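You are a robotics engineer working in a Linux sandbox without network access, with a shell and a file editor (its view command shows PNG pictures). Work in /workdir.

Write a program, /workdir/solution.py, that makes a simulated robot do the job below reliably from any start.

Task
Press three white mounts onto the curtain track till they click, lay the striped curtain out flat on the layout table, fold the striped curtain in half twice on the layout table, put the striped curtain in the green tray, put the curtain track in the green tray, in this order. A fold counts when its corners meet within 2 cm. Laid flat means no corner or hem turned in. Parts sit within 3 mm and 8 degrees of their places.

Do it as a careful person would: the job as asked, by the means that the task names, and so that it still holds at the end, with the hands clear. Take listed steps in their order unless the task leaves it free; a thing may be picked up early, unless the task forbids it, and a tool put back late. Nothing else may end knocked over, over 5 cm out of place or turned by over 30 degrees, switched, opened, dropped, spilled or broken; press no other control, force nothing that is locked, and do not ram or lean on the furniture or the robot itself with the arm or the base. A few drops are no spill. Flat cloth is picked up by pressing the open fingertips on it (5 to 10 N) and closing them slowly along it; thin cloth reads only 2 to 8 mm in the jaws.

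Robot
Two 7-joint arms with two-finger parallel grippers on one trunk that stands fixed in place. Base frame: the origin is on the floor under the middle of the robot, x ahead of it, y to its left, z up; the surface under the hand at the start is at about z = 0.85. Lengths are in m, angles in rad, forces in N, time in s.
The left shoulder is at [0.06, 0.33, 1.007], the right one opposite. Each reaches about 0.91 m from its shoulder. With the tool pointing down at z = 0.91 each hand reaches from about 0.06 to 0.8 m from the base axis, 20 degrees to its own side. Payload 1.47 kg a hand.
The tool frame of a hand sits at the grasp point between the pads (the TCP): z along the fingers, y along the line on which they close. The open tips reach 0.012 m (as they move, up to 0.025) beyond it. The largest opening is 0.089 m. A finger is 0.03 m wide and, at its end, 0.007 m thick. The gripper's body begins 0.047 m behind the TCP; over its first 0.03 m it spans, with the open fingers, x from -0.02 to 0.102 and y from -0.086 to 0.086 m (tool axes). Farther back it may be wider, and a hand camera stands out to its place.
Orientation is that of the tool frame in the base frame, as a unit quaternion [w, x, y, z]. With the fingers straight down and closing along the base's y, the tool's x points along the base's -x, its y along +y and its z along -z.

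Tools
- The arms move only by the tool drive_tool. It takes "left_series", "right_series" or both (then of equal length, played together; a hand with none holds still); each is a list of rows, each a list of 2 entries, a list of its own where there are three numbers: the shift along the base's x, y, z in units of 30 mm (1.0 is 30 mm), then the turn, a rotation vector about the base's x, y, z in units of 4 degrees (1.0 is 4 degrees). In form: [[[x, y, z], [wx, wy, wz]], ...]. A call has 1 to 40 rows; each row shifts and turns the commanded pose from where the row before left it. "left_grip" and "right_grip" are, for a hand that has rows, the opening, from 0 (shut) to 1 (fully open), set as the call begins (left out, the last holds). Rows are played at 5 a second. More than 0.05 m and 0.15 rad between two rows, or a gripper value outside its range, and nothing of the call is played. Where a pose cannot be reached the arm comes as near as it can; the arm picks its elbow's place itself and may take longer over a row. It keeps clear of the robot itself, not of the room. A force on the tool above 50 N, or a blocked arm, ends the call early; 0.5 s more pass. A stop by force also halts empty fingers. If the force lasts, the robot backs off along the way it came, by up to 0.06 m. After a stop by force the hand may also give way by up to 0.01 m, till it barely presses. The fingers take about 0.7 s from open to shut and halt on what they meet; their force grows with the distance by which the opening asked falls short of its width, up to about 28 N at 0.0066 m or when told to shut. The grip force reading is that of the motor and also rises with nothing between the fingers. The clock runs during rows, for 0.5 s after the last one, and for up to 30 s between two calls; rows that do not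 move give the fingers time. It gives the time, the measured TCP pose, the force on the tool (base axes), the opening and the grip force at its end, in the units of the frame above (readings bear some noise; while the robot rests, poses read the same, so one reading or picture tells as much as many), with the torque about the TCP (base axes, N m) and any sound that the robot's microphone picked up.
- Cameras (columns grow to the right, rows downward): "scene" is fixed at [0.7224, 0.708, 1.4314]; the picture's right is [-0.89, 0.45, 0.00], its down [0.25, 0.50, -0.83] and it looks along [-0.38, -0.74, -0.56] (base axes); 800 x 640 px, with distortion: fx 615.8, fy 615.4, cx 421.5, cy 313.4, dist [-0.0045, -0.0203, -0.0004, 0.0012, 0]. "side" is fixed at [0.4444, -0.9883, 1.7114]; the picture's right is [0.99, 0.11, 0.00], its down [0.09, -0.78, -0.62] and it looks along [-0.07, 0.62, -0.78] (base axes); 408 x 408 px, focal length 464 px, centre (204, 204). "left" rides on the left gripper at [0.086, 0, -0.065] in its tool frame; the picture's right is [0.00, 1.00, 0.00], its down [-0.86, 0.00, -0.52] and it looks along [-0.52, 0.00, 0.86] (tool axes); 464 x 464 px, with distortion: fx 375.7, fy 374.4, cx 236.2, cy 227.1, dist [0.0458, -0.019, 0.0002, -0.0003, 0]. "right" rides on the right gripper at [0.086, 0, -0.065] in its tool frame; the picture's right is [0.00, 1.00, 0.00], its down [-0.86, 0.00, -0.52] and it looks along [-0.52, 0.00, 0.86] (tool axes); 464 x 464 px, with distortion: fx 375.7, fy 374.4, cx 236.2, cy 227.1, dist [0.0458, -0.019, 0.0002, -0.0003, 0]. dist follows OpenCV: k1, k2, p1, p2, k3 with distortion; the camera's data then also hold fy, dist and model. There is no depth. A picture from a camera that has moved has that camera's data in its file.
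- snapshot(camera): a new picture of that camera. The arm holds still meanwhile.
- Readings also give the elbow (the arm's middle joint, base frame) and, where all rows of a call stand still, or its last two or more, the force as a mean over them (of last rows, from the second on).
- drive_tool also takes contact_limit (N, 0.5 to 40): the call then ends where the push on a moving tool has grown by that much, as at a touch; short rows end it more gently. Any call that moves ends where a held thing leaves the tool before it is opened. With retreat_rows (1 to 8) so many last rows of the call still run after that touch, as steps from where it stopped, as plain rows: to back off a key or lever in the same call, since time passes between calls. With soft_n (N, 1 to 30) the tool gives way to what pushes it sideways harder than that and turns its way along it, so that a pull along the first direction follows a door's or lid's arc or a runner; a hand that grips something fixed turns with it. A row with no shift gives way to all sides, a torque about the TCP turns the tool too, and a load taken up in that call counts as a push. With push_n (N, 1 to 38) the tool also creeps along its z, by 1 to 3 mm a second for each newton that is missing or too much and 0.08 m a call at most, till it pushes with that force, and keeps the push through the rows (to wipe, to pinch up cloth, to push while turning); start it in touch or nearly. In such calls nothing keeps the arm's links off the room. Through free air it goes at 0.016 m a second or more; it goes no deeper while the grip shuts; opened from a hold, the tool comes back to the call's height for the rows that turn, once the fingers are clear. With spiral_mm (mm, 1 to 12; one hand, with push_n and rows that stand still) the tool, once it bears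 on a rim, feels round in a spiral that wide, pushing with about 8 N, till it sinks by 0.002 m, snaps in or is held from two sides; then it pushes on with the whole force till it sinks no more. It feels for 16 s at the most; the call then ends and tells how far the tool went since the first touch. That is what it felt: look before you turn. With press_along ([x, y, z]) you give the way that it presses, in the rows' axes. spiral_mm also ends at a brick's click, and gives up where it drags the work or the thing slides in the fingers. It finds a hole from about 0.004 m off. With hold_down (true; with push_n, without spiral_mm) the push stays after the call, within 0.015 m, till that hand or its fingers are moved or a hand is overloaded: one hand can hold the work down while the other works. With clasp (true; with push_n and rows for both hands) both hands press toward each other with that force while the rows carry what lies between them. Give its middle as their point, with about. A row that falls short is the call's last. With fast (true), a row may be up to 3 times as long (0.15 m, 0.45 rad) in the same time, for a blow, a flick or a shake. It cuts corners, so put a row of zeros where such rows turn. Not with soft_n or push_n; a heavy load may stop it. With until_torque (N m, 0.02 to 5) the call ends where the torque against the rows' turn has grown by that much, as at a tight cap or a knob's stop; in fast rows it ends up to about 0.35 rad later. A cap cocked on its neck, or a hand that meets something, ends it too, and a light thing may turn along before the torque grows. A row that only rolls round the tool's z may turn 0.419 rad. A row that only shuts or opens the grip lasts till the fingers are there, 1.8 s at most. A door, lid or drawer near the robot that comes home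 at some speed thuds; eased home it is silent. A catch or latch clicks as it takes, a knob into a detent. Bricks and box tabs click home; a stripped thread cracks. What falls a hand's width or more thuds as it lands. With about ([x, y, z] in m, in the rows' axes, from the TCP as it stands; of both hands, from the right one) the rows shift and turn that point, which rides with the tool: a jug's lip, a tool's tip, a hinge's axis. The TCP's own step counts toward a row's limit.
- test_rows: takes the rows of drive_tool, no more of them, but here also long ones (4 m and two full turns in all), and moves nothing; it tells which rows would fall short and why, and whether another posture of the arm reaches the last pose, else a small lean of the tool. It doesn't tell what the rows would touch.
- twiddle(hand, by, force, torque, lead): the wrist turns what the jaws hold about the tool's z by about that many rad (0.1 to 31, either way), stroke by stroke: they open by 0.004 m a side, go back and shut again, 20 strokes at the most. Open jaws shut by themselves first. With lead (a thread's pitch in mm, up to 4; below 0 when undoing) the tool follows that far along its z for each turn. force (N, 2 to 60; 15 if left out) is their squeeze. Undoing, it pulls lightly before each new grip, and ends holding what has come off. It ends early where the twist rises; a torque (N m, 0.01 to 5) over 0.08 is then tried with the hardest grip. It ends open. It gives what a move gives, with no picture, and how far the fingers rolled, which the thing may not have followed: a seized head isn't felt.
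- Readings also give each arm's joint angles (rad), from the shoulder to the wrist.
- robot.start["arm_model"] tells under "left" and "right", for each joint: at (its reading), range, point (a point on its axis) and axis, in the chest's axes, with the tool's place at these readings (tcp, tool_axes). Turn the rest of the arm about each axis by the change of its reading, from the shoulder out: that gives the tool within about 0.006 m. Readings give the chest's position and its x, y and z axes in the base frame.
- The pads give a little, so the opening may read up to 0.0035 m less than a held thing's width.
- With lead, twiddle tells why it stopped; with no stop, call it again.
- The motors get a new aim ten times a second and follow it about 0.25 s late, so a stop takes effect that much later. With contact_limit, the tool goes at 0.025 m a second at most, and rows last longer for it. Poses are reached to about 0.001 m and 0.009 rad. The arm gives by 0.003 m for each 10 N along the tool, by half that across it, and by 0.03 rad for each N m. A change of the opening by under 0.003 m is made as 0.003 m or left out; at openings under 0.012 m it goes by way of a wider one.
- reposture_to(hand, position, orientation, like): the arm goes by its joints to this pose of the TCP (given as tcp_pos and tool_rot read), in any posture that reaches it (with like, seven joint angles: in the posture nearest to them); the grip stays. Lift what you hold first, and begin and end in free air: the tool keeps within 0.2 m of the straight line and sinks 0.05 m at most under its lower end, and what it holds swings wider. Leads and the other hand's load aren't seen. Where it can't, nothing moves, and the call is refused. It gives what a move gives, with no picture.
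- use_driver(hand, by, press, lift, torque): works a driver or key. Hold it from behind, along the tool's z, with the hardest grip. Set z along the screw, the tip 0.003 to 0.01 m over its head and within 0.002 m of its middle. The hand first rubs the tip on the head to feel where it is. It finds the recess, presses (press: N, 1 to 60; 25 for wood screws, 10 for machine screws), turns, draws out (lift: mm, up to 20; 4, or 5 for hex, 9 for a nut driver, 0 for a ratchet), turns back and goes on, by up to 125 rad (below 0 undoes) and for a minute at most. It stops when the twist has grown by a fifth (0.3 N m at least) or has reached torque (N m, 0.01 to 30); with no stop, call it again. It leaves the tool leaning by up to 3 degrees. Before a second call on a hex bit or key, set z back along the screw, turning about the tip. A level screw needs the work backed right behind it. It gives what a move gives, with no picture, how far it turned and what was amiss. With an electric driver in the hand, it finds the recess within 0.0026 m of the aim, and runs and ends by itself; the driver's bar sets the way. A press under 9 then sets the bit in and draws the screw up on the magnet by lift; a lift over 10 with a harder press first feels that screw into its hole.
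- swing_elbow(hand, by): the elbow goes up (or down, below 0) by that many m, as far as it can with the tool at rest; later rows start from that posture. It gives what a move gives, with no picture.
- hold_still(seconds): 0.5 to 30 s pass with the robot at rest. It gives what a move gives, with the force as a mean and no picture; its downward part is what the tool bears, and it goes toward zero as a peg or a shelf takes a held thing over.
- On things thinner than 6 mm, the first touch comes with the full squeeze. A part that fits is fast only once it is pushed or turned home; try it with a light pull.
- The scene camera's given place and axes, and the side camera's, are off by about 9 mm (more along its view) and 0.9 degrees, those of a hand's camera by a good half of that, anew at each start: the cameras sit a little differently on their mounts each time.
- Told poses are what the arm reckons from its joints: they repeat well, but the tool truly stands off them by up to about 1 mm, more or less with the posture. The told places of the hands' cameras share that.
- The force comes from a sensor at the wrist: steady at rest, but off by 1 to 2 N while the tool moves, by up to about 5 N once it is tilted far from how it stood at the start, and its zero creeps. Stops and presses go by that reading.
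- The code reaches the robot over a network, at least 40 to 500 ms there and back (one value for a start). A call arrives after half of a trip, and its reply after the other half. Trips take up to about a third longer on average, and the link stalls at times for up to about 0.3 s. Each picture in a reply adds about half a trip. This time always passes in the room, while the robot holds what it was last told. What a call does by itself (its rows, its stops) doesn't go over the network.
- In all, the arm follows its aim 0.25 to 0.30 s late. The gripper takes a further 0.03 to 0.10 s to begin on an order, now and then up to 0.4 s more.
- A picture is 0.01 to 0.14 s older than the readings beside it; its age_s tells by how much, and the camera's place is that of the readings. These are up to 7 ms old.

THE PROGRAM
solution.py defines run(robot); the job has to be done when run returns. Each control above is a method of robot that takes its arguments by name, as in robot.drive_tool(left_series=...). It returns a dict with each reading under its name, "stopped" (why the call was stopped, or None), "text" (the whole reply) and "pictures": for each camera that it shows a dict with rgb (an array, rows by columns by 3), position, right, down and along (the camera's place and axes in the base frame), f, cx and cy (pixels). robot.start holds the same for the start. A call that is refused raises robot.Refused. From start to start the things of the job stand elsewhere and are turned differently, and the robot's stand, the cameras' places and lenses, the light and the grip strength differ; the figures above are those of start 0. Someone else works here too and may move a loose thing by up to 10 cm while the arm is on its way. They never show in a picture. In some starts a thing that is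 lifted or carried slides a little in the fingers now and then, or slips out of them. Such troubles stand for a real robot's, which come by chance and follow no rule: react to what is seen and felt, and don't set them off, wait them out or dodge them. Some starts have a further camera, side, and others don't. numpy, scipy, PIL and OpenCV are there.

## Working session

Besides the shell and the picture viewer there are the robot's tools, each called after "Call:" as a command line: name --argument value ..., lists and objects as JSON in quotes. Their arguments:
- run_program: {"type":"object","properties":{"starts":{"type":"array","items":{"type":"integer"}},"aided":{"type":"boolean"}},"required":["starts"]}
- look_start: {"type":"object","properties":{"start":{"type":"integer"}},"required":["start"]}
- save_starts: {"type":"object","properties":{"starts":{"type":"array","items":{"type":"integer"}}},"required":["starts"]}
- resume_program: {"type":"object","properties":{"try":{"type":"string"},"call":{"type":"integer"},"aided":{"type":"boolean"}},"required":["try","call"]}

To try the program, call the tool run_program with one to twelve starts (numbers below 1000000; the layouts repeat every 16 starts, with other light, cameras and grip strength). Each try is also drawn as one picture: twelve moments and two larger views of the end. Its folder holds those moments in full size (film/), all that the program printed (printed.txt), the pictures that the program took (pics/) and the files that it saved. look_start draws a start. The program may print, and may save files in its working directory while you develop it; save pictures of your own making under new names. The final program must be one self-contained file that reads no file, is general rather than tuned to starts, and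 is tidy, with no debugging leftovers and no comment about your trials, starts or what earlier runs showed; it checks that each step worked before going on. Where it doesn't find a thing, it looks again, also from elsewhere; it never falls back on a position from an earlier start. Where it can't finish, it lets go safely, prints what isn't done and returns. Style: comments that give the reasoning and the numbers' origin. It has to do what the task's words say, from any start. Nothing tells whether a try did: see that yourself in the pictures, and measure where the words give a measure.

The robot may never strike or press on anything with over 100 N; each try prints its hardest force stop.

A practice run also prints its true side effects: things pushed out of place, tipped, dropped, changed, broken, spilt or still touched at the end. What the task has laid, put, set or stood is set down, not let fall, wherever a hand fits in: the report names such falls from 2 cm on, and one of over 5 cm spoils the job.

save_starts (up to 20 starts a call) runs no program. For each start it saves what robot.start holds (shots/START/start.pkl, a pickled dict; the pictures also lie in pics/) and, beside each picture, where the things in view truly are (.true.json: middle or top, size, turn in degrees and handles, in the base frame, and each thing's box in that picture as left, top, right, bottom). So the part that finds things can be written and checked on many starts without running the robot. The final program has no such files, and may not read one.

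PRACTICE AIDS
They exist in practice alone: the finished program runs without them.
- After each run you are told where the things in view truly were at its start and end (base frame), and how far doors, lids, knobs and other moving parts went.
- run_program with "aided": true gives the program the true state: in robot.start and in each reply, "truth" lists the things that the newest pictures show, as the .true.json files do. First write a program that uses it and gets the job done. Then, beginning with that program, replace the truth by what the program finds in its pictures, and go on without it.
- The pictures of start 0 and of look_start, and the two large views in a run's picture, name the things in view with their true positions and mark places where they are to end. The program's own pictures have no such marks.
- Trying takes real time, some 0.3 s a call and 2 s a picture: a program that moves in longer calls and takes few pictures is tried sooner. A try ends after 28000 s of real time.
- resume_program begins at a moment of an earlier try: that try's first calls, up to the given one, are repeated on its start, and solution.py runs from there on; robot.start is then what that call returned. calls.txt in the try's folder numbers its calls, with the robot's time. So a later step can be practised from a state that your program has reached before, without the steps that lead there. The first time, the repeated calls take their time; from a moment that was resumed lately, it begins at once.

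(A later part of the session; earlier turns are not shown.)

```bash
cd /workdir; ls; ls prog dev; wc -l prog/*.py; cat prog/10_base.py
```

```text
dev
mont.py
pics
prog
runs
shots
solution.py
src
start0
summ.py
tools.py
view
dev:
build.sh
cal_test.py
cl.py
counter
cv.py
cz.py
jaw.py
last.py
lastpics.py
ls.py
mk_state.py
off.py
pm.py
sc.py
stages.py
t1.py
t10.py
t11.py
t12.py
t13.py
t14.py
t15.py
t16.py
t17.py
t18.py
t19.py
t2.py
t3.py
t4.py
t5.py
t6.py
t7.py
t8.py
t9.py
tr.py
var1.py
var10.py
var11.py
var12.py
var2.py
var3.py
var4.py
var5.py
var6.py
var7.py
var8.py
var9.py
wrap.py
z.py

prog:
10_base.py
20_pictures.py
30_parts.py
40_cloth.py
50_arms.py
60_track.py
70_curtain.py
80_run.py
  150 prog/10_base.py
  190 prog/20_pictures.py
  253 prog/30_parts.py
  172 prog/40_cloth.py
  146 prog/50_arms.py
  364 prog/60_track.py
  408 prog/70_curtain.py
   14 prog/80_run.py
 1697 total
"""Fit three mounts to a curtain track, lay out and fold a curtain, and put both in the tray.

All looking is done with the two hand cameras, which are first calibrated on the grain of the
table. Every step is a loop of look, act, look again, so whatever slips or is moved is simply
found anew. Sizes of things were measured in the pictures; those of the robot are from its data.
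"""
import math
from dataclasses import dataclass, replace
from itertools import product

import cv2
import numpy as np
from scipy.optimize import least_squares
from scipy.spatial.transform import Rotation

PI = math.pi
HANDS = ('left', 'right')
SIDE = {'left': 1, 'right': -1}
OTHER = {'left': 'right', 'right': 'left'}
SHOULDER = {'left': np.array([0.06, 0.33, 1.007]), 'right': np.array([0.06, -0.33, 1.007])}
OPEN = 0.089                        # widest opening of the jaws
TIP = 0.025                         # fingertips beyond the TCP with the jaws nearly shut
FINGER = 0.03                       # width of a finger
TABLE = 0.85

MOUNT_HEIGHT, MOUNT_HEAD, MOUNT_NECK = 0.022, 0.026, 0.017
ON_SIDE = 1.27                      # tilt of a mount that rests on the rims of head and foot
TRACK_LENGTH, TRACK_WIDTH, TRACK_TOP = 0.312, 0.018, TABLE + 0.012
STUD_PITCH, STUD_HEIGHT, STUD_WIDTH = 0.115, 0.008, 0.0055
CLOTH_LONG, CLOTH_SHORT = 0.40, 0.32    # the white tape runs along a long edge
TRAY_SIZE, TRAY_RIM, TRAY_FLOOR = (0.37, 0.28), TABLE + 0.035, TABLE + 0.004


class GiveUp(Exception):
    """A step could not be done, even after trying again."""


# ---------------------------------------------------------------------------------- geometry

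def wrap(angle):
    return (angle + PI) % (2 * PI) - PI


def unit(angle):
    return np.array([math.cos(angle), math.sin(angle)])


def heading(v):
    return math.atan2(v[1], v[0])


def norm(v):
    return np.linalg.norm(v, axis=-1)


def normal(v):
    """The level vector turned a quarter turn to the left."""
    return np.array([-v[1], v[0]])


def grid(xs, ys):
    return [np.array([x, y]) for x in xs for y in ys]


def at_height(xy, z):
    xy = np.asarray(xy, float)[..., :2]
    return np.concatenate([xy, np.full(xy.shape[:-1] + (1,), z)], -1)


@dataclass
class Pose:
    """A tool pose. At yaw 0 the fingers point down and the camera is on the robot's side; the
    tool is then tilted so that the fingers point along `lean`, whose length is the angle."""
    p: np.ndarray
    yaw: float
    lean: np.ndarray = (0.0, 0.0)

    def __post_init__(self):
        self.p, self.lean = np.array(self.p, float), np.array(self.lean, float)

    def axes(self):
        tilt = Rotation.from_rotvec([self.lean[1], -self.lean[0], 0])
        return (tilt * Rotation.from_rotvec([0, 0, self.yaw])).as_matrix() @ np.diag([-1., 1., -1.])

    def toward(self, other, t):
        return Pose(self.p + t * (other.p - self.p), self.yaw + t * (other.yaw - self.yaw),
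                    self.lean + t * (other.lean - self.lean))

    def at(self, p):
        return replace(self, p=p)

    def z(self, z):
        return self.at(at_height(self.p, z))

    def up(self, dz):
        return self.z(self.p[2] + dz)

    def drawn_back(self, distance):
        """Moved back along the fingers."""
        return self.at(self.p - distance * self.axes()[:, 2])


def azimuth(hand, p):
    return heading(np.asarray(p)[:2] - SHOULDER[hand][:2])


def legal(hand, pose):
    """The same pose with its yaw in the one turn that the last joint allows. That turn begins
    at the arm's azimuth; crossing its end would swing the elbow down onto the table."""
    start = azimuth(hand, pose.p)
    return replace(pose, yaw=start + SIDE[hand] * ((SIDE[hand] * (pose.yaw - start)) % (2 * PI)))


def yaw_room(hand, pose):
    """How far the last joint is from its limit, in rad."""
    return abs(wrap(pose.yaw - azimuth(hand, pose.p)))


def reach_room(hand, pose):
    """Reach to spare, in m. By the arm model the wrist centre lies 0.247 behind the TCP and
    0.076 toward the shoulder, and gets at most 0.649 from the shoulder."""
    along = pose.axes()[:, 2]
    wrist = pose.p - 0.247 * along - SHOULDER[hand]
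    outward = wrist - along * (wrist @ along)
    return 0.649 - norm(wrist - 0.076 * outward / norm(outward))


def pitched(point, yaw, pitch, depth):
    """The pose, tilted about the closing line, that has `point` that deep beyond the TCP."""
    return Pose(point, yaw, pitch * unit(yaw)).drawn_back(depth)


def tilted(pose, lean):
    """The pose given that lean about its fingertips."""
    return replace(pose.drawn_back(-TIP), lean=lean).drawn_back(TIP)


def within_reach(hand, pose):
    """The pose with its fingers pointing just so far outward that the arm gets there."""
    for slant in np.arange(0, 0.6, 0.05):
        reaching = tilted(pose, slant * unit(azimuth(hand, pose.p)))
        if reach_room(hand, reaching) > 0.012:
            break
    return reaching


def feasible(hand, *poses):
    return all(reach_room(hand, p) > 0.008 and yaw_room(hand, p) > 0.45 for p in poses)
```

```bash
cd /workdir; cat prog/70_curtain.py
```

```text
# ---------------------------------------------------------------------------------- the curtain

PINCH_Z = TABLE + 0.029     # the fingertips are just above flat cloth
STRADDLE = 0.04             # opening for a pinch: one finger on the cloth, one on the bare table
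BITE = 0.01                 # how far inside both edges a corner is pinched
FLAP = 0.028                # a corner that is brushed out ends this far ahead of the fingertips
TUCK = {'left': 0.028, 'right': 0.043}      # cloth that a pinch must gather to take the lower of two layers too


@dataclass
class Pinch:
    """A pinch at one end of an edge. The jaws take an arch of cloth, with the tip hanging down."""
    pose: Pose
    along: float        # the direction in which the edge leaves it
    lies: int           # 1: the cloth lies to the left of that direction, -1: right, 0: unknown

    @staticmethod
    def across(corner, k):
        """Across a corner, for its edge k. Only a small triangle then stands in the jaws, and
        the hem between two such pinches cannot flop over."""
        along, other = corner.edges[k], corner.edges[1 - k]
        return Pinch(Pose(at_height(corner.xy + BITE * (along + other), PINCH_Z), heading(along - other)),
                     heading(along), int(np.sign(normal(along) @ other)))


@dataclass
class Edge:
    """An edge held by both corners. The jaws stay parallel to cloth that hangs, and turn by an
    eighth either way to follow the corners' diagonals when it trails."""
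    middle: np.ndarray      # between the two TCPs
    direction: float        # from the right hand to the left
    gap: float
    trail: float            # 1: the cloth lies to the left of that direction, -1: right, 0: hangs

    def pose(self, hand, turns=0):
        """`turns` counts the half turns by which the hand differs from having its camera outside."""
        side = SIDE[hand]
        return within_reach(hand, Pose(
            self.middle + at_height(side * self.gap / 2 * unit(self.direction), 0),
            self.direction + PI * (side > 0) + side * self.trail * PI / 4 + PI * turns))

    def toward(self, other, t):
        return Edge(*(a + t * (b - a) for a, b in zip(vars(self).values(), vars(other).values())))

    def ahead(self):
        """The level direction away from the trailing cloth."""
        return -np.sign(self.trail) * normal(unit(self.direction))

    def moved(self, ahead, height, trail=1.0):
        """Shifted ahead, with the fingertips that high, and a share of the jaws' turn."""
        return replace(self, trail=trail * self.trail, middle=at_height(
            self.middle[:2] + ahead * self.ahead(), TABLE + TIP + height))


@dataclass
class Hold:
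    """A way for the two hands to take an edge."""
    cost: float
    length: float
    poses: dict
    turns: dict         # as in Edge.pose
    trails: dict        # as Edge.trail, for each hand's own pinch

    def through(self, *edges):
        return {hand: [edge.pose(hand, self.turns[hand]) for edge in edges] for hand in HANDS}


def holds(pinches, length, cost=0.0):
    """The ways in which both arms can take these two pinches and then hold them side by side."""
    hanging = Edge(np.array([0.4, 0, 0.9]), PI / 2, length, 0)
    for pair in (dict(zip(HANDS, pinches)), dict(zip(HANDS, pinches[::-1]))):
        turn = wrap(PI / 2 - heading(pair['left'].pose.p - pair['right'].pose.p))
        poses, turns = {}, {}
        for hand, pinch in pair.items():
            # The edge has to end up running straight across to the other hand.
            change = wrap(pinch.along - pinch.pose.yaw) + turn \
                + wrap(-SIDE[hand] * PI / 2 - pinch.along - turn)
            for extra in (PI, 0):
                start = legal(hand, replace(pinch.pose, yaw=pinch.pose.yaw + extra))
                count = round((start.yaw + change - hanging.pose(hand).yaw) / PI)
                end = hanging.pose(hand, count)
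                if feasible(hand, start, end) and abs(legal(hand, end).yaw - end.yaw) < 1:
                    poses[hand], turns[hand] = start, count
        if len(turns) == 2 and abs(turn) < 1.9:
            yield Hold(cost + 0.2 * abs(turn), length, poses, turns,
                       {hand: -SIDE[hand] * pair[hand].lies for hand in HANDS})


class CurtainWork:
    """Laying out, folding and stowing the striped curtain."""

    def __init__(self, arms, table):
        self.arms, self.table = arms, table
        self.near = table.plan.xy[table.to_curtain == 0].mean(0)
        self.handled = False

    def look(self):
        """The curtain from above, with the hands clear of it."""
        for attempt in range(4):
            hand = 'left' if self.near[1] > -0.12 else 'right'
            self.arms.travel({hand: overhead((np.clip(self.near[0] - 0.08, 0.32, 0.46), self.near[1]), 1.33)})
            cloth = Cloth([self.arms.look(hand)], self.near, self.table)
            if not cloth.found:
                cloth = Cloth(self.arms.survey(attempt), (0.5, 0), self.table)
            if cloth.found:
                self.near = cloth.centre
                if cloth.whole or attempt:
                    return cloth
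        raise GiveUp('the curtain is nowhere to be seen')

    def holding(self, hands):
        return all(0.0006 < self.arms.width(hand) < 0.02 for hand in hands)

    def pinch(self, poses, opening=STRADDLE, shift=None):
        """Take the cloth at these poses; if a hand gets none, all let go."""
        arms = self.arms
        if not arms.travel({hand: pose.z(0.945) for hand, pose in poses.items()}, opening):
            return False
        arms.move({hand: legal(hand, pose) for hand, pose in poses.items()}, step=0.03)
        arms.stay(poses, rest=2, push_n=7)
        if shift is None:
            arms.stay(poses, 0, rest=2, push_n=7)
        else:
            for gap in np.linspace(opening, 0, 5)[1:]:
                arms.move({hand: arms.pose(hand).at(arms.pose(hand).p + at_height(shift / 4, 0)) for hand in poses}, gap, push_n=7)
        arms.move({hand: arms.pose(hand).up(0.008) for hand in poses}, rest=2)
        if not self.holding(poses):
            self.release(poses)
            return False
        self.handled = True
        return True

    def release(self, hands):
        """Open wide, so that the arch in the jaws can spread, and lift the hands away."""
        self.arms.stay(hands, 0.06)
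        self.arms.rise()

    def pat(self, poses):
        """Press with shut fingertips where the cloth was pinched, for it keeps the arch."""
        self.arms.stay(poses, 0)
        self.arms.move({hand: pose.z(PINCH_Z + 0.002) for hand, pose in poses.items()}, step=0.02)
        self.arms.stay(poses, rest=4, push_n=6)
        self.arms.rise()

    def lead(self, paths, **options):
        """Move the held cloth; if it slips from a hand, lower it and let go."""
        self.arms.move(paths, step=0.03, **options)
        if self.holding(paths):
            return True
        self.arms.move({hand: self.arms.pose(hand).z(PINCH_Z + 0.02) for hand in paths})
        self.release(paths)
        return False

    def held_edge(self, trail=0):
        left, right = (self.arms.pose(hand).p for hand in HANDS)
        return Edge((left + right) / 2, heading(left - right), norm((left - right)[:2]), trail)

    # -- laying out

    def lay_flat(self):
        """Returns the curtain once it lies flat, with a short side where the hands can take it."""
        lays = 0        # since it was last drawn or shaken out
        for attempt in range(16):
            cloth = self.look()
            if cloth.flaw() < 0.013 and any(self.fold_holds(cloth)):
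                return cloth
            ways = list(self.lay_holds(cloth))
            if ways and (lays == 0 or (lays < 4 and cloth.spread() > 0.7)):
                self.lay(min(ways, key=lambda hold: hold.cost))
                lays += 1
            else:
                (self.shake_out if self.handled else self.drag)(cloth)
                lays = 0
        raise GiveUp('the curtain is not flat')

    def drag(self, cloth):
        """Draw the heap out by the right end of its tape, which frees the two left corners."""
        ends = cloth.tape_ends()
        start = ends[0] if ends else cloth.centre
        goal = np.array([min(self.table.edge + 0.29, 0.46), -0.18])
        if start[1] < -0.1:
            start, goal = ends[1] if ends else start, np.array([0.5, 0.3])
        pose = Pose(at_height(start, PINCH_Z), PI / 2)
        if self.pinch({'left': pose}, 0.035):
            here = self.arms.pose('left')
            if self.lead({'left': [here.z(0.905), here.at(at_height(goal, 0.905))]}):
                self.release(['left'])

    def shake_out(self, cloth):
        """Lift the curtain by the top layer near a corner till its folds fall open, and trail it
        across the table. Both fingers stand on the cloth, so they do not scoop up lower layers."""
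        spots = [corner.xy + 0.018 * sum(corner.edges) for corner in cloth.corners()] + (cloth.tape_ends() or [])
        tip = cloth.outline[norm(cloth.outline - cloth.centre).argmax()]
        spots.append(tip + 0.025 * (cloth.centre - tip) / norm(cloth.centre - tip))
        ways = [(hand, pose) for xy in spots for hand in HANDS for turn in (PI / 2, -PI / 2)
                for pose in [within_reach(hand, Pose(at_height(xy, PINCH_Z + 0.004), heading(cloth.centre - xy)))]
                if feasible(hand, pose)]
        hand, pose = ways[0]
        if not self.pinch({hand: pose}, 0.026):
            return
        here = self.arms.pose(hand)
        top, low, end = (within_reach(hand, Pose(p, here.yaw)) for p in (
            [0.38, 0.25, 1.33], [0.45, -0.05, 0.98], [0.47, -0.17, 0.895]))
        self.near = np.array([0.43, 0.08])
        if self.lead({hand: [here.z(1.1), top]}, rest=4) and self.lead({hand: [low, end]}):
            self.release([hand])

    def pull_aside(self, track):
        """Move the heap by 8 cm, to where there is most room."""
        cloth = self.look()
        shift = max(ring(0, 0.08), key=lambda shift: min(self.table.room(cloth.outline + shift),
                                                         track.distance(cloth.outline + shift).min()))
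        if self.pinch({'left': Pose(at_height(cloth.centre, PINCH_Z), PI)}):
            lifted = self.arms.pose('left').z(CLEAR)
            if self.lead({'left': [lifted, lifted.at(lifted.p + at_height(shift, 0)).z(0.92)]}):
                self.release(['left'])

    @staticmethod
    def lay_holds(cloth):
        """Ways to lift the curtain by an edge; a straight, short edge is the best."""
        corners = cloth.corners()
        for i, a in enumerate(corners):
            for b in corners[:i]:
                gap = norm(b.xy - a.xy)
                toward = (b.xy - a.xy) / gap
                ka, kb = np.argmax(np.array(a.edges) @ toward), np.argmax(np.array(b.edges) @ -toward)
                bent = 2 - a.edges[ka] @ toward + b.edges[kb] @ toward
                tapes = (a.tape is not None) + (b.tape is not None)
                length = CLOTH_SHORT if tapes == 1 else CLOTH_LONG
                fits = all(c.tape is None or (c.tape == k) == (tapes == 2) for c, k in ((a, ka), (b, kb)))
                if fits and 0.14 < gap < length + 0.025 and bent < 1:
                    yield from holds([Pinch.across(a, ka), Pinch.across(b, kb)], length,
                                     bent + (tapes != 1))
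        ends = cloth.tape_ends()
        if ends and norm(ends[1] - ends[0]) > 0.25:
            along = heading(ends[1] - ends[0])
            yield from holds([Pinch(Pose(at_height(xy, PINCH_Z), along + k * PI), along + k * PI, 0)
                              for k, xy in enumerate(ends)], CLOTH_LONG, 3)

    def lay(self, hold):
        """Lift the curtain by an edge till it hangs free, pull that edge straight, and draw it
        forward and down so that the rest trails out flat behind."""
        arms, drop = self.arms, CLOTH_LONG + CLOTH_SHORT - hold.length
        if not self.pinch(hold.poses):
            return
        # A long edge goes to the left, which brings the short edge at its right within reach.
        foot = Edge(np.array([min(self.table.edge + 0.07, 0.28), 0.1 * (drop < hold.length), 0]), PI / 2,
                    max(min(self.held_edge().gap, hold.length - 4 * BITE) - 0.01, 0.2), 1)
        paths = hold.through(foot.moved(0, drop - 0.05, 0), foot.moved(-0.05, drop + 0.01, 0))
        if not self.lead({hand: [arms.pose(hand).z(0.95)] + paths[hand] for hand in HANDS}):
            return
        arms.move(hold.through(replace(foot, gap=hold.length).moved(-0.05, drop + 0.01, 0)),
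                  contact_limit=3)
        foot.gap = self.held_edge().gap - 0.004
        arms.move(hold.through(foot.moved(-0.05, drop + 0.01, 0)), rest=2)
        end = foot.moved(drop - BITE, 0.012)
        if self.lead(hold.through(foot.moved(drop - 0.14, 0.055, 0.5), end)):
            self.brush_out(hold, end)
            self.release(HANDS)
        self.near = foot.middle[:2] + (drop / 2, 0)

    def brush_out(self, hold, edge, height=0.005):
        """A corner that has been turned over since it was pinched would stay turned in. Let go
        of it low down and brush it out with the finger that is behind it."""
        hands = [hand for hand in HANDS if hold.trails[hand] == -edge.trail]
        low = hold.through(edge.moved(0, height), replace(edge, gap=edge.gap + 2 * FLAP).moved(FLAP, height))
        if hands:
            self.arms.move({hand: low[hand][0] for hand in hands})
            self.arms.stay(hands, 0.02)
            self.arms.move({hand: low[hand][1] for hand in hands}, step=0.01)
            self.arms.move({hand: low[hand][1].up(0.02) for hand in hands})

    # -- folding

    @staticmethod
    def fold_holds(cloth):
        """Ways to take a short side of the flat curtain, with the cloth beyond the hands."""
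        box = cloth.quadrangle()[0]
        corners = [Corner(xy, [(other - xy) / norm(other - xy) for other in (box[(k + 1) % 4], box[k - 1])])
                   for k, xy in enumerate(box)]
        for k in range(4):
            length = norm(box[k] - box[k - 1])
            if length < norm(box[k - 1] - box[k - 2]):
                pinches = [Pinch.across(corners[k - 1], 0), Pinch.across(corners[k], 1)]
                yield from (hold for hold in holds(pinches, length) if hold.trails['left'] == -1)

    def lower_edge(self, foot, hold):
        """Hover 8 cm short of the edge that lies at about `foot`, and see where its corners are."""
        if not self.lead(hold.through(foot.moved(-0.08, 0.1, 0)), rest=1):
            return None
        corners = {}
        for hand in HANDS:
            inward = -SIDE[hand] * unit(foot.direction)
            guess = Corner(foot.pose(hand).p[:2] - 0.015 * inward, [-foot.ahead(), inward])
            corners[hand] = find_corner(self.arms.look(hand), guess, self.table)
        return replace(foot, middle=at_height(sum(corners.values()) / 2, 0),
                       direction=heading(corners['left'] - corners['right']))

    def first_fold(self, cloth):
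        """Lift the curtain by its near side till it hangs, lay its lower half out, and bring the
        upper half back over it. The held side is never turned over, so its corners fall where
        the fingers are. It is laid askew, so that both hands have room for the second fold."""
        ways = list(self.fold_holds(cloth))
        if not ways:
            return
        hold, drop = min(ways, key=lambda hold: hold.cost), CLOTH_LONG
        if not self.pinch(hold.poses):
            return
        start = self.held_edge(-1).moved(-0.02, 0.06)
        foot = Edge(np.array([max(self.table.edge + 0.135, 0.35), -0.06, 0]), PI / 2 + 0.6, start.gap - 0.002, -1)
        self.near = foot.moved(-drop / 4, 0).middle[:2]
        up = [start.toward(foot.moved(0.02, drop + 0.005, 0), t) for t in np.linspace(0, 1, 5)]
        # A little more than half is laid, so that the way back peels it up under tension.
        out = [foot.moved(-0.35 * drop, 0.66 * drop, 0), foot.moved(-0.62 * drop, 0.33 * drop, 0)]
        if self.lead(hold.through(*up), rest=4) and self.lead(hold.through(*out)):
            end = self.lower_edge(foot, hold)
            if end:
                end = replace(end, gap=end.gap - 0.003, middle=end.middle + at_height(0.007 * unit(end.direction), 0))
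            if end and self.lead(hold.through(end.moved(-BITE - 0.015, 0.04), end.moved(-BITE - 0.005, 0.014))):
                self.release(HANDS)
                self.pat({hand: self.arms.pose(hand) for hand in HANDS})

    def second_fold(self, cloth):
        """Turn the right half over onto the left; two layers would part if they hung."""
        arms, box = self.arms, cloth.quadrangle()[0]
        box = np.roll(box, -np.argmin((box + np.roll(box, -1, 0))[:, 1]), 0)
        start, foot = (Edge(at_height((near + far) / 2, 0), heading(far - near), norm(box[1] - box[0]) - 0.028, trail)
                       for near, far, trail in ((box[0], box[1], 1), (box[3], box[2], -1)))
        self.near = foot.moved(-CLOTH_SHORT / 4, 0).middle[:2]
        hold = Hold(0, 0, {}, {'left': 0, 'right': -1}, {})

        def inside(edge, *steps):
            return {hand: hold.through(*(edge.moved(ahead - TUCK[hand], height, 0) for ahead, height in steps))[hand]
                    for hand in HANDS}

        poses = {hand: path[0] for hand, path in inside(start, (0.026, 0.004)).items()}
        # The arc is 0.35 of the length high: at a half, the lower part would be lifted too.
        if not (self.pinch(poses, 0.052, -0.026 * start.ahead())
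                and self.lead(inside(start, (-0.015, 0.045), (-0.055, 0.09), (-0.12, 0.108)))):
            return
        end = self.lower_edge(foot, hold)
        if end and self.lead(inside(end, (-0.016, 0.06), (0, 0.014))):
            arms.move(inside(end, (0.008, 0.014)), 0.018)
            arms.move(inside(end, (TUCK['right'] + 0.028, 0.014)), step=0.01)
            arms.rise()

    def fold_twice(self):
        """Lay the curtain flat and fold it; returns it as it then lies, and whether that is right."""
        cloth = self.lay_flat()
        for folds, fold in enumerate((self.first_fold, self.second_fold)):
            for _ in range(3):      # a pinch that takes nothing leaves it as it was
                fold(cloth)
                cloth = self.look()
                if cloth.flaw(folds) > 0.02:
                    break
            if not self.well_folded(cloth, folds + 1):
                return cloth, False
        return cloth, True

    def well_folded(self, cloth, folds):
        return cloth.flaw(folds) < 0.035

    # -- stowing

    def tray(self):
        for attempt in range(3):
            pictures = look_at_tray(self.arms) + (self.arms.survey(attempt) if attempt else [])
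            tray = find_tray(pictures, (0.46, -0.48))
            if tray:
                return tray
        raise GiveUp('the tray is nowhere to be seen')

    def tow(self, cloth, tray):
        """Draw the packet by the middle of its second crease over the rim and into the tray.
        It stays low and under tension all the way; if it hung, its layers would part."""
        box = cloth.quadrangle()[0]
        a, b = np.roll(box, -np.argmin((box + np.roll(box, -1, 0))[:, 1]), 0)[:2]
        inward = normal(b - a) / norm(b - a)
        if not self.pinch({'right': Pose(at_height((a + b) / 2 + 0.008 * inward, PINCH_Z), heading(b - a))},
                          STRADDLE, 0.02 * inward):
            return
        start = self.arms.pose('right')
        # A Bezier curve that sets out square to the crease and comes in square to the tray's side.
        knots = np.array([start.p[:2], start.p[:2] - 0.05 * inward, tray.across(0.26), tray.across(0.14)])
        points = [np.array([(1 - t) ** 3, 3 * t * (1 - t) ** 2, 3 * t * t * (1 - t), t ** 3]) @ knots
                  for t in np.linspace(0, 1, 12)[1:]] + [tray.across(v) for v in np.linspace(0.11, -0.1, 8)]
        path, tail = [], start.p[:2] + 0.1 * inward
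        for xy in points:
            # The packet follows like a trailer, and the jaws turn with it.
            tail = xy + 0.1 * (tail - xy) / norm(tail - xy)
            height = np.interp((xy - tray.centre) @ normal(unit(tray.angle)),
                               [-0.1, 0.03, 0.1, 0.17, 0.24], [0.02, 0.055, 0.085, 0.085, 0.02])
            path.append(Pose(at_height(xy, TABLE + TIP + height), start.yaw + wrap(heading(tail - xy) - heading(inward))))
        if self.lead({'right': path}):
            self.release(['right'])
        self.near = self.arms.pose('right').p[:2] + (0, 0.08)

    def stow(self, cloth):
        """Bring the packet into the tray; returns it as it then lies, and whether it is in."""
        for _ in range(3):
            tray = self.tray()
            self.tow(cloth, tray)
            cloth = self.look()
            if self.tray().holds(cloth.outline):
                return cloth, True
            if cloth.flaw(2) > 0.035:
                break
        return cloth, False
```

```bash
cd /workdir; cat prog/40_cloth.py prog/50_arms.py prog/80_run.py
```

```text
# ---------------------------------------------------------------------------------- seeing the curtain

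FOLDED_SIZE = ([0.407, 0.326], [0.33, 0.205], [0.207, 0.168])     # outlines after 0, 1 and 2 folds


def orange(plan):
    """Body and hem of the striped curtain; the red swatch is much less yellow."""
    return plan.opened((plan.red > 0.17) & (plan.yellow > -0.05), 0.003)


def line_through(points):
    middle = points.mean(0)
    direction = np.linalg.svd(points - middle, full_matrices=False)[2][0]
    return middle, direction * np.sign(direction @ (points[-1] - points[0]) + 1e-12)


def crossing(a, b):
    """Where two lines (point, direction) meet."""
    return a[0] + a[1] * ((b[0] - a[0]) @ normal(b[1])) / (a[1] @ normal(b[1]) + 1e-12)


@dataclass
class Corner:
    """A real corner of the curtain, with the directions in which its two edges leave it."""
    xy: np.ndarray
    edges: list
    tape: int = None        # which of the two edges carries the tape


class Cloth:
    """The striped curtain from above: orange with cream stripes, a white tape along one edge
    and a dark hem along the other three. An edge that shows neither is a fold."""

    def __init__(self, pictures, near, table):
        self.plan = plan = Plan(pictures, TABLE + 0.002, 0.001, near, (0.42, 0.5))
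        # Closing by 20 mm bridges the cream stripes, by 45 mm the tape as well.
        core = largest(plan.closed(orange(plan), 0.02))
        self.found = core.sum() * plan.cell ** 2 > 0.004
        if not self.found:
            return
        close_by = plan.distance(core) < 0.035
        coloured = orange(plan) & close_by
        white = (plan.pale > 0.5) & (plan.grey > 0) & (plan.light > -0.6) & close_by \
            & (plan.closed(coloured, 0.045) | ~table.marked(plan.xy))
        self.tape = plan.opened(plan.closed(white, 0.003), 0.014)   # too wide for a stripe
        # The hem's hue, (G - B) / (R - B), is 0.09 under the body's and its light 0.35 under.
        red, blue = np.exp(plan.red + 0.17), np.exp(-plan.yellow - 0.27)
        hue = (1 - blue) / np.maximum(red - blue, 1e-3)
        hue, light = (image - np.percentile(image[coloured], 55) for image in (hue, plan.light))
        self.hem = plan.opened(coloured & (hue < -0.01) & (hue / 0.09 + light / 0.35 < -1), 0.005)
        # A 3 mm strip of the body shows outside the tape, whose corners the opening has rounded.
        fringe = (plan.distance(self.tape) < 0.006) & (white | (plan.red > 0.08))
        body = largest(plan.closed(core | coloured | self.tape | fringe, 0.016))
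        border = max(cv2.findContours(body.astype(np.uint8), cv2.RETR_EXTERNAL,
                                      cv2.CHAIN_APPROX_NONE)[0], key=len)
        self.body = cv2.fillPoly(np.zeros(body.shape, np.uint8), [border], 1) > 0
        self.tape &= self.body
        self.hem &= self.body
        self.centre = plan.xy[self.body].mean(0)
        self.whole = plan.distance(~plan.seen)[self.body].min() > 0.003
        # The outline in steps of 1 mm, running anticlockwise.
        points = plan.place(border[:, 0, ::-1])
        if cv2.contourArea(points.astype(np.float32), oriented=True) < 0:
            points = points[::-1]
        run = np.cumsum(norm(points - np.roll(points, 1, 0)))
        self.outline = np.stack([np.interp(np.arange(0, run[-1], 0.001), run, c) for c in points.T], -1)

    def stretch(self, start, first, last):
        """Outline points from `first` to `last` mm on from the point numbered `start`."""
        return self.outline[(start + np.linspace(first, last, abs(last - first) + 1).astype(int))
                            % len(self.outline)]

    def share(self, mask, points):
        return self.plan.sample(mask, points).mean()

    def corners(self):
        """The curtain's real corners on the outline: about square, with hem or tape on both edges."""
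        ahead, behind = (np.roll(self.outline, n, 0) - self.outline for n in (-30, 30))
        angle = np.arctan2(ahead[:, 0] * behind[:, 1] - ahead[:, 1] * behind[:, 0],
                           (ahead * behind).sum(1)) % (2 * PI)
        sharpest = np.min([np.roll(angle, n) for n in range(-20, 21)], 0)
        found = []
        for i in np.flatnonzero((angle == sharpest) & (angle < 2.1) & (angle > 1.0)):
            lines = [line_through(self.stretch(i, 5 * way, 36 * way)) for way in (1, -1)]
            xy, edges = crossing(*lines), [line[1] for line in lines]
            if norm(xy - self.outline[i]) > 0.012 or abs(edges[0] @ edges[1]) > 0.45:
                continue
            # Look at the middle of the hem (14 mm wide or more) and of the tape (3 to 25 mm in).
            inside = lambda way, first, last, depth: self.stretch(i, first * way, last * way) \
                + depth * way * normal(edges[way < 0])
            hem = [self.share(self.hem, inside(way, 28, 48, 0.007)) > 0.6 for way in (1, -1)]
            tape = [self.share(self.tape, inside(way, 10, 48, 0.013)) > 0.7 for way in (1, -1)]
            if all(hem) and self.share(self.hem, xy + 0.01 * sum(edges)) > 0.5:
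                found.append(Corner(xy, edges))
            found += [Corner(xy, edges, k) for k in (0, 1) if tape[k] and hem[1 - k]]
        return found

    def tape_ends(self):
        """Points on the visible tape 15 mm from its two ends, the right one first."""
        points = self.plan.xy[self.tape]
        if len(points) < 200:
            return None
        middle, direction = line_through(points)
        along = (points - middle) @ direction * np.sign(direction[1] + 1e-9)
        ends = [points[abs(along - limit) < 0.03] for limit in (along.min(), along.max())]
        return [end[norm(end - np.median(end, axis=0)).argmin()] for end in ends]

    def quadrangle(self):
        """The corners, anticlockwise, of four straight sides fitted to the outline, and the
        outline's largest distance from those sides."""
        box = cv2.boxPoints(cv2.minAreaRect(self.outline.astype(np.float32))).astype(float)
        box = box[np.argsort([heading(c - box.mean(0)) for c in box])]
        for _ in range(2):
            sides = [(a, (b - a) / norm(b - a)) for a, b in zip(box, np.roll(box, -1, 0))]
            off = np.array([abs((self.outline - a) @ normal(d)) for a, d in sides])
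            own = [self.outline[off.argmin(0) == k] for k in range(4)]
            if min(map(len, own)) < 20:
                return box, np.inf
            lines = [line_through(points) for points in own]
            box = np.array([crossing(lines[k - 1], lines[k]) for k in range(4)])
        return box, off.min(0).max()

    def flaw(self, folds=0):
        """How far, in m, the outline is from that of the curtain lying flat, folded that often.
        A corner that is turned in by 2 cm leaves the outline 1 cm inside the straight sides."""
        box, ragged = self.quadrangle()
        sides = norm(np.roll(box, -1, 0) - box)
        size = np.roll(FOLDED_SIZE[folds] * 2, int(sides[1] + sides[3] > sides[0] + sides[2]))
        skew = abs(norm(box[0] - box[2]) - norm(box[1] - box[3])) / 2
        return max(abs(sides - size).max(), skew, 1.5 * ragged) if self.whole else np.inf

    def spread(self):
        """The share of the curtain's area that its outline covers."""
        return self.body.sum() * self.plan.cell ** 2 / (CLOTH_LONG * CLOTH_SHORT)


def find_corner(picture, guess, table):
    """Where a corner lies that is partly hidden; the guess itself if its edges do not show."""
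    plan = Plan([picture], TABLE + 0.003, 0.001, guess.xy, 0.11)
    cloth = orange(plan) | (plan.seen & (plan.pale > 0.5) & ~table.marked(plan.xy))
    offsets = (np.stack(np.indices((141, 141)), -1) - 70) * plan.cell @ np.array(guess.edges).T
    depth, along = offsets.min(-1), offsets.max(-1)
    # The tip itself may curl, so go by both edges from 15 to 50 mm away from it.
    kernel = np.sign(depth) * (abs(depth) < 0.007) * (along > 0.015) * (along < 0.05)
    scores = cv2.filter2D(cloth.astype(np.float32) - plan.wood, -1, kernel / abs(kernel).sum())
    index, score = peak(scores * (norm(plan.xy - guess.xy) < 0.055))
    return plan.place(index) if score > 0.4 else guess.xy


class Table:
    """What lies on the table that is no part of the job, from a view of all of it."""

    def __init__(self, pictures):
        self.plan = plan = Plan(pictures, TABLE, 0.002, (0.5, 0), (0.42, 0.8))
        curtain = plan.distance(largest(plan.closed(orange(plan), 0.02)))
        other = plan.seen & ~plan.wood & (curtain > 0.035)
        # The paint spots are flat and at most 5 cm across, so they are in nobody's way.
        things = plan.opened(other & (plan.grey < 0.1), 0.012) | plan.opened(other, 0.06)
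        self.marks = plan.distance(plan.seen & (plan.pale > 0.4) & (curtain > 0.035)) < 0.004
        self.clearance = plan.distance(things)
        self.to_curtain = curtain
        wood = plan.xy[plan.opened(plan.wood, 0.02) & (abs(plan.xy[..., 1]) < 0.3)]
        self.edge = np.percentile(wood[:, 0], 0.5)      # x of the table's near edge

    def marked(self, xy):
        return self.plan.sample(self.marks, xy) > 0.5

    def room(self, xy):
        """The least distance of these points from other things and from the table's edge."""
        return min(self.plan.sample(self.clearance, xy).min(), np.min(xy[..., 0]) - self.edge)


# ---------------------------------------------------------------------------------- moving

PARK = {hand: Pose([0.33, 0.45 * SIDE[hand], 1.1], PI) for hand in HANDS}
CLEAR = 0.965       # TCP height at which the fingertips pass over the heaped curtain (7 cm high)


def overhead(xy, z):
    """The pose whose camera, set at 0.54 rad to the fingers, looks straight down on xy."""
    return Pose([xy[0] - 0.04, xy[1], z], PI, (0.54, 0))


class Arms:
    """The robot, moved by poses instead of rows, with calibrated pictures."""

    def __init__(self, robot):
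        self.robot, self.readings = robot, robot.start
        self.errors = {hand: np.zeros(6) for hand in HANDS}
        self.clicks = 0         # mounts heard to snap on, less those heard to pop off

    def call(self, control, **arguments):
        """Work a control; returns why it was stopped, or None."""
        reply = getattr(self.robot, control)(**arguments)
        for line in reply['text'].splitlines():
            if 'heard:' in line:
                self.clicks += line.count('snap') - line.count('pop')
        self.readings = {**self.readings, **reply}
        return reply['stopped']

    def pose(self, hand):
        p = self.readings[f'{hand}_tcp_pos']
        axes = Rotation.from_quat(np.roll(self.readings[f'{hand}_tool_rot'], -1)).as_matrix()
        slant = max(norm(axes[:2, 2]), 1e-9)
        lean = axes[:2, 2] / slant * math.atan2(slant, -axes[2, 2])
        yaw = -heading((Pose(p, 0, lean).axes().T @ axes)[:, 0])
        # The last joint tells in which turn the yaw lies.
        rough = azimuth(hand, p) + SIDE[hand] * (self.readings[f'{hand}_joint angles'][6] + PI)
        return Pose(p, rough + wrap(yaw - rough), lean)

    def width(self, hand):
        return self.readings[f'{hand}_grip_width']

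    def force(self, hand):
        return np.array(self.readings[f'{hand}_contact_force'])

    def holds(self, hand, least, most):
        return least < self.width(hand) < most and self.readings[f'{hand}_grip_force'] > 12

    def look(self, hand):
        self.call('snapshot', camera=hand)
        return Picture(self.readings['pictures'][hand], self.pose(hand), self.width(hand),
                       self.errors[hand])

    def move(self, paths, opening=None, step=0.04, turn=0.13, rest=0, **options):
        """Lead one or both hands through their poses, in rows of at most `step` and `turn`,
        and add `rest` rows that stand still. Returns why it was stopped, or None."""
        legs = {hand: [self.pose(hand)] + (path if isinstance(path, list) else [path])
                for hand, path in paths.items()}
        rows = {hand: [] for hand in paths}
        for stage in zip(*(zip(poses, poses[1:]) for poses in legs.values())):
            count = math.ceil(max(max(norm(b.p - a.p) / step, 1e-6,
                                      math.hypot(b.yaw - a.yaw, norm(b.lean - a.lean)) / turn)
                                  for a, b in stage))
            for hand, (a, b) in zip(legs, stage):
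                poses = [a.toward(b, i / count) for i in range(count + 1)]
                for old, new in zip(poses, poses[1:]):
                    spin = Rotation.from_matrix(new.axes() @ old.axes().T).as_rotvec(degrees=True)
                    rows[hand].append([((new.p - old.p) / 0.03).tolist(), (spin / 4).tolist()])
        for hand in rows:
            rows[hand] += [[[0, 0, 0], [0, 0, 0]]] * rest
            if opening is not None:
                options[f'{hand}_grip'] = opening / OPEN
        for first in range(0, len(rows[hand]), 40):
            series = {f'{hand}_series': rows[hand][first:first + 40] for hand in rows}
            stopped = self.call('drive_tool', **series, **options)
            if stopped:
                return stopped
        return None

    def stay(self, hands, opening=None, rest=1, **options):
        """Work the jaws or press without moving."""
        return self.move({hand: [] for hand in hands}, opening, rest=rest, **options)

    def arrived(self, goals, within):
        return all(norm(self.pose(hand).p - goal.p) < within
                   and abs(wrap(self.pose(hand).yaw - goal.yaw)) < 0.1 for hand, goal in goals.items())

    def settle(self, goals, within):
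        """Move to the goals and take out what the arms fall short by."""
        for _ in range(3):
            if self.arrived(goals, within):
                break
            self.move(goals, rest=1)
        return self.arrived(goals, within)

    def rise(self, z=CLEAR):
        low = {hand: self.pose(hand).z(z) for hand in HANDS if self.pose(hand).p[2] < z - 0.005}
        if low:
            self.move(low)

    def travel(self, goals, opening=OPEN):
        """Take empty hands up, across and down to their goals; a hand without one makes room."""
        ends = {hand: legal(hand, goals.get(hand, PARK[hand])) for hand in HANDS}
        self.rise()
        self.move({hand: end.z(max(end.p[2], CLEAR)) for hand, end in ends.items()}, opening,
                  step=0.07, turn=0.28, rest=1, fast=True)
        for hand in HANDS:
            self.unwind(hand, ends[hand])
        return self.settle({hand: ends[hand] for hand in goals}, 0.004)

    def unwind(self, hand, pose):
        """Bring the elbow back above the line from shoulder to wrist. Left to itself it drifts
        round the shoulder, till it hangs low over the table or the first joint is at its limit."""
        if abs(self.readings[f'{hand}_joint angles'][2]) < 1.1:
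            return
        # On the way the tool may sink by 0.05 m.
        here, pose = self.pose(hand), pose.z(max(pose.p[2], CLEAR + 0.04))
        if here.p[2] < CLEAR + 0.035:
            self.move({hand: here.z(pose.p[2])})
        turn = azimuth(hand, pose.p)
        try:
            self.call('reposture_to', hand=hand, position=pose.p.tolist(),
                      orientation=np.roll(Rotation.from_matrix(pose.axes()).as_quat(), 1).tolist(),
                      like=[-SIDE[hand] * turn, 0, 0, 1.8, 0, 1.2, SIDE[hand] * (pose.yaw - turn) - PI])
        except self.robot.Refused:
            self.call('swing_elbow', hand=hand, by=0.15)

    def calibrate(self):
        """Look at the bare middle of the table from several sides and heights."""
        shots = [(hand, self.look(hand)) for hand in HANDS]
        for view in (lambda side: Pose([0.5, 0.16 * side, 0.99], 0.0),
                     lambda side: Pose([0.52, 0.16 * side, 0.99], PI),
                     lambda side: overhead((0.52, 0.2 * side), 1.25)):
            self.travel({hand: view(SIDE[hand]) for hand in HANDS})
            shots += [(hand, self.look(hand)) for hand in HANDS]
        self.errors = camera_errors(shots)

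    def survey(self, attempt=0):
        """Three pictures that cover the table; each attempt takes them from other places."""
        x, y = [(0.5, 0.0), (0.58, 0.06), (0.44, -0.06)][attempt % 3]
        left, middle, right = (overhead((x, y + aside), 1.26) for aside in (0.32, 0, -0.32))
        self.travel({'left': left, 'right': middle})
        pictures = [self.look(hand) for hand in HANDS]
        self.travel({'left': left, 'right': right})
        return pictures + [self.look('right')]


# ---------------------------------------------------------------------------------- the job

def run(robot):
    arms = Arms(robot)
    try:
        arms.calibrate()
        track = TrackWork(arms)
        curtain = CurtainWork(arms, track.park_track())
        place = curtain.into_tray(curtain.fold_twice(curtain.lay_flat()))
        track.into_tray(place)
        print('Done.')
    except GiveUp as trouble:
        print(f'Not done: {trouble}.')
    arms.travel({})
```

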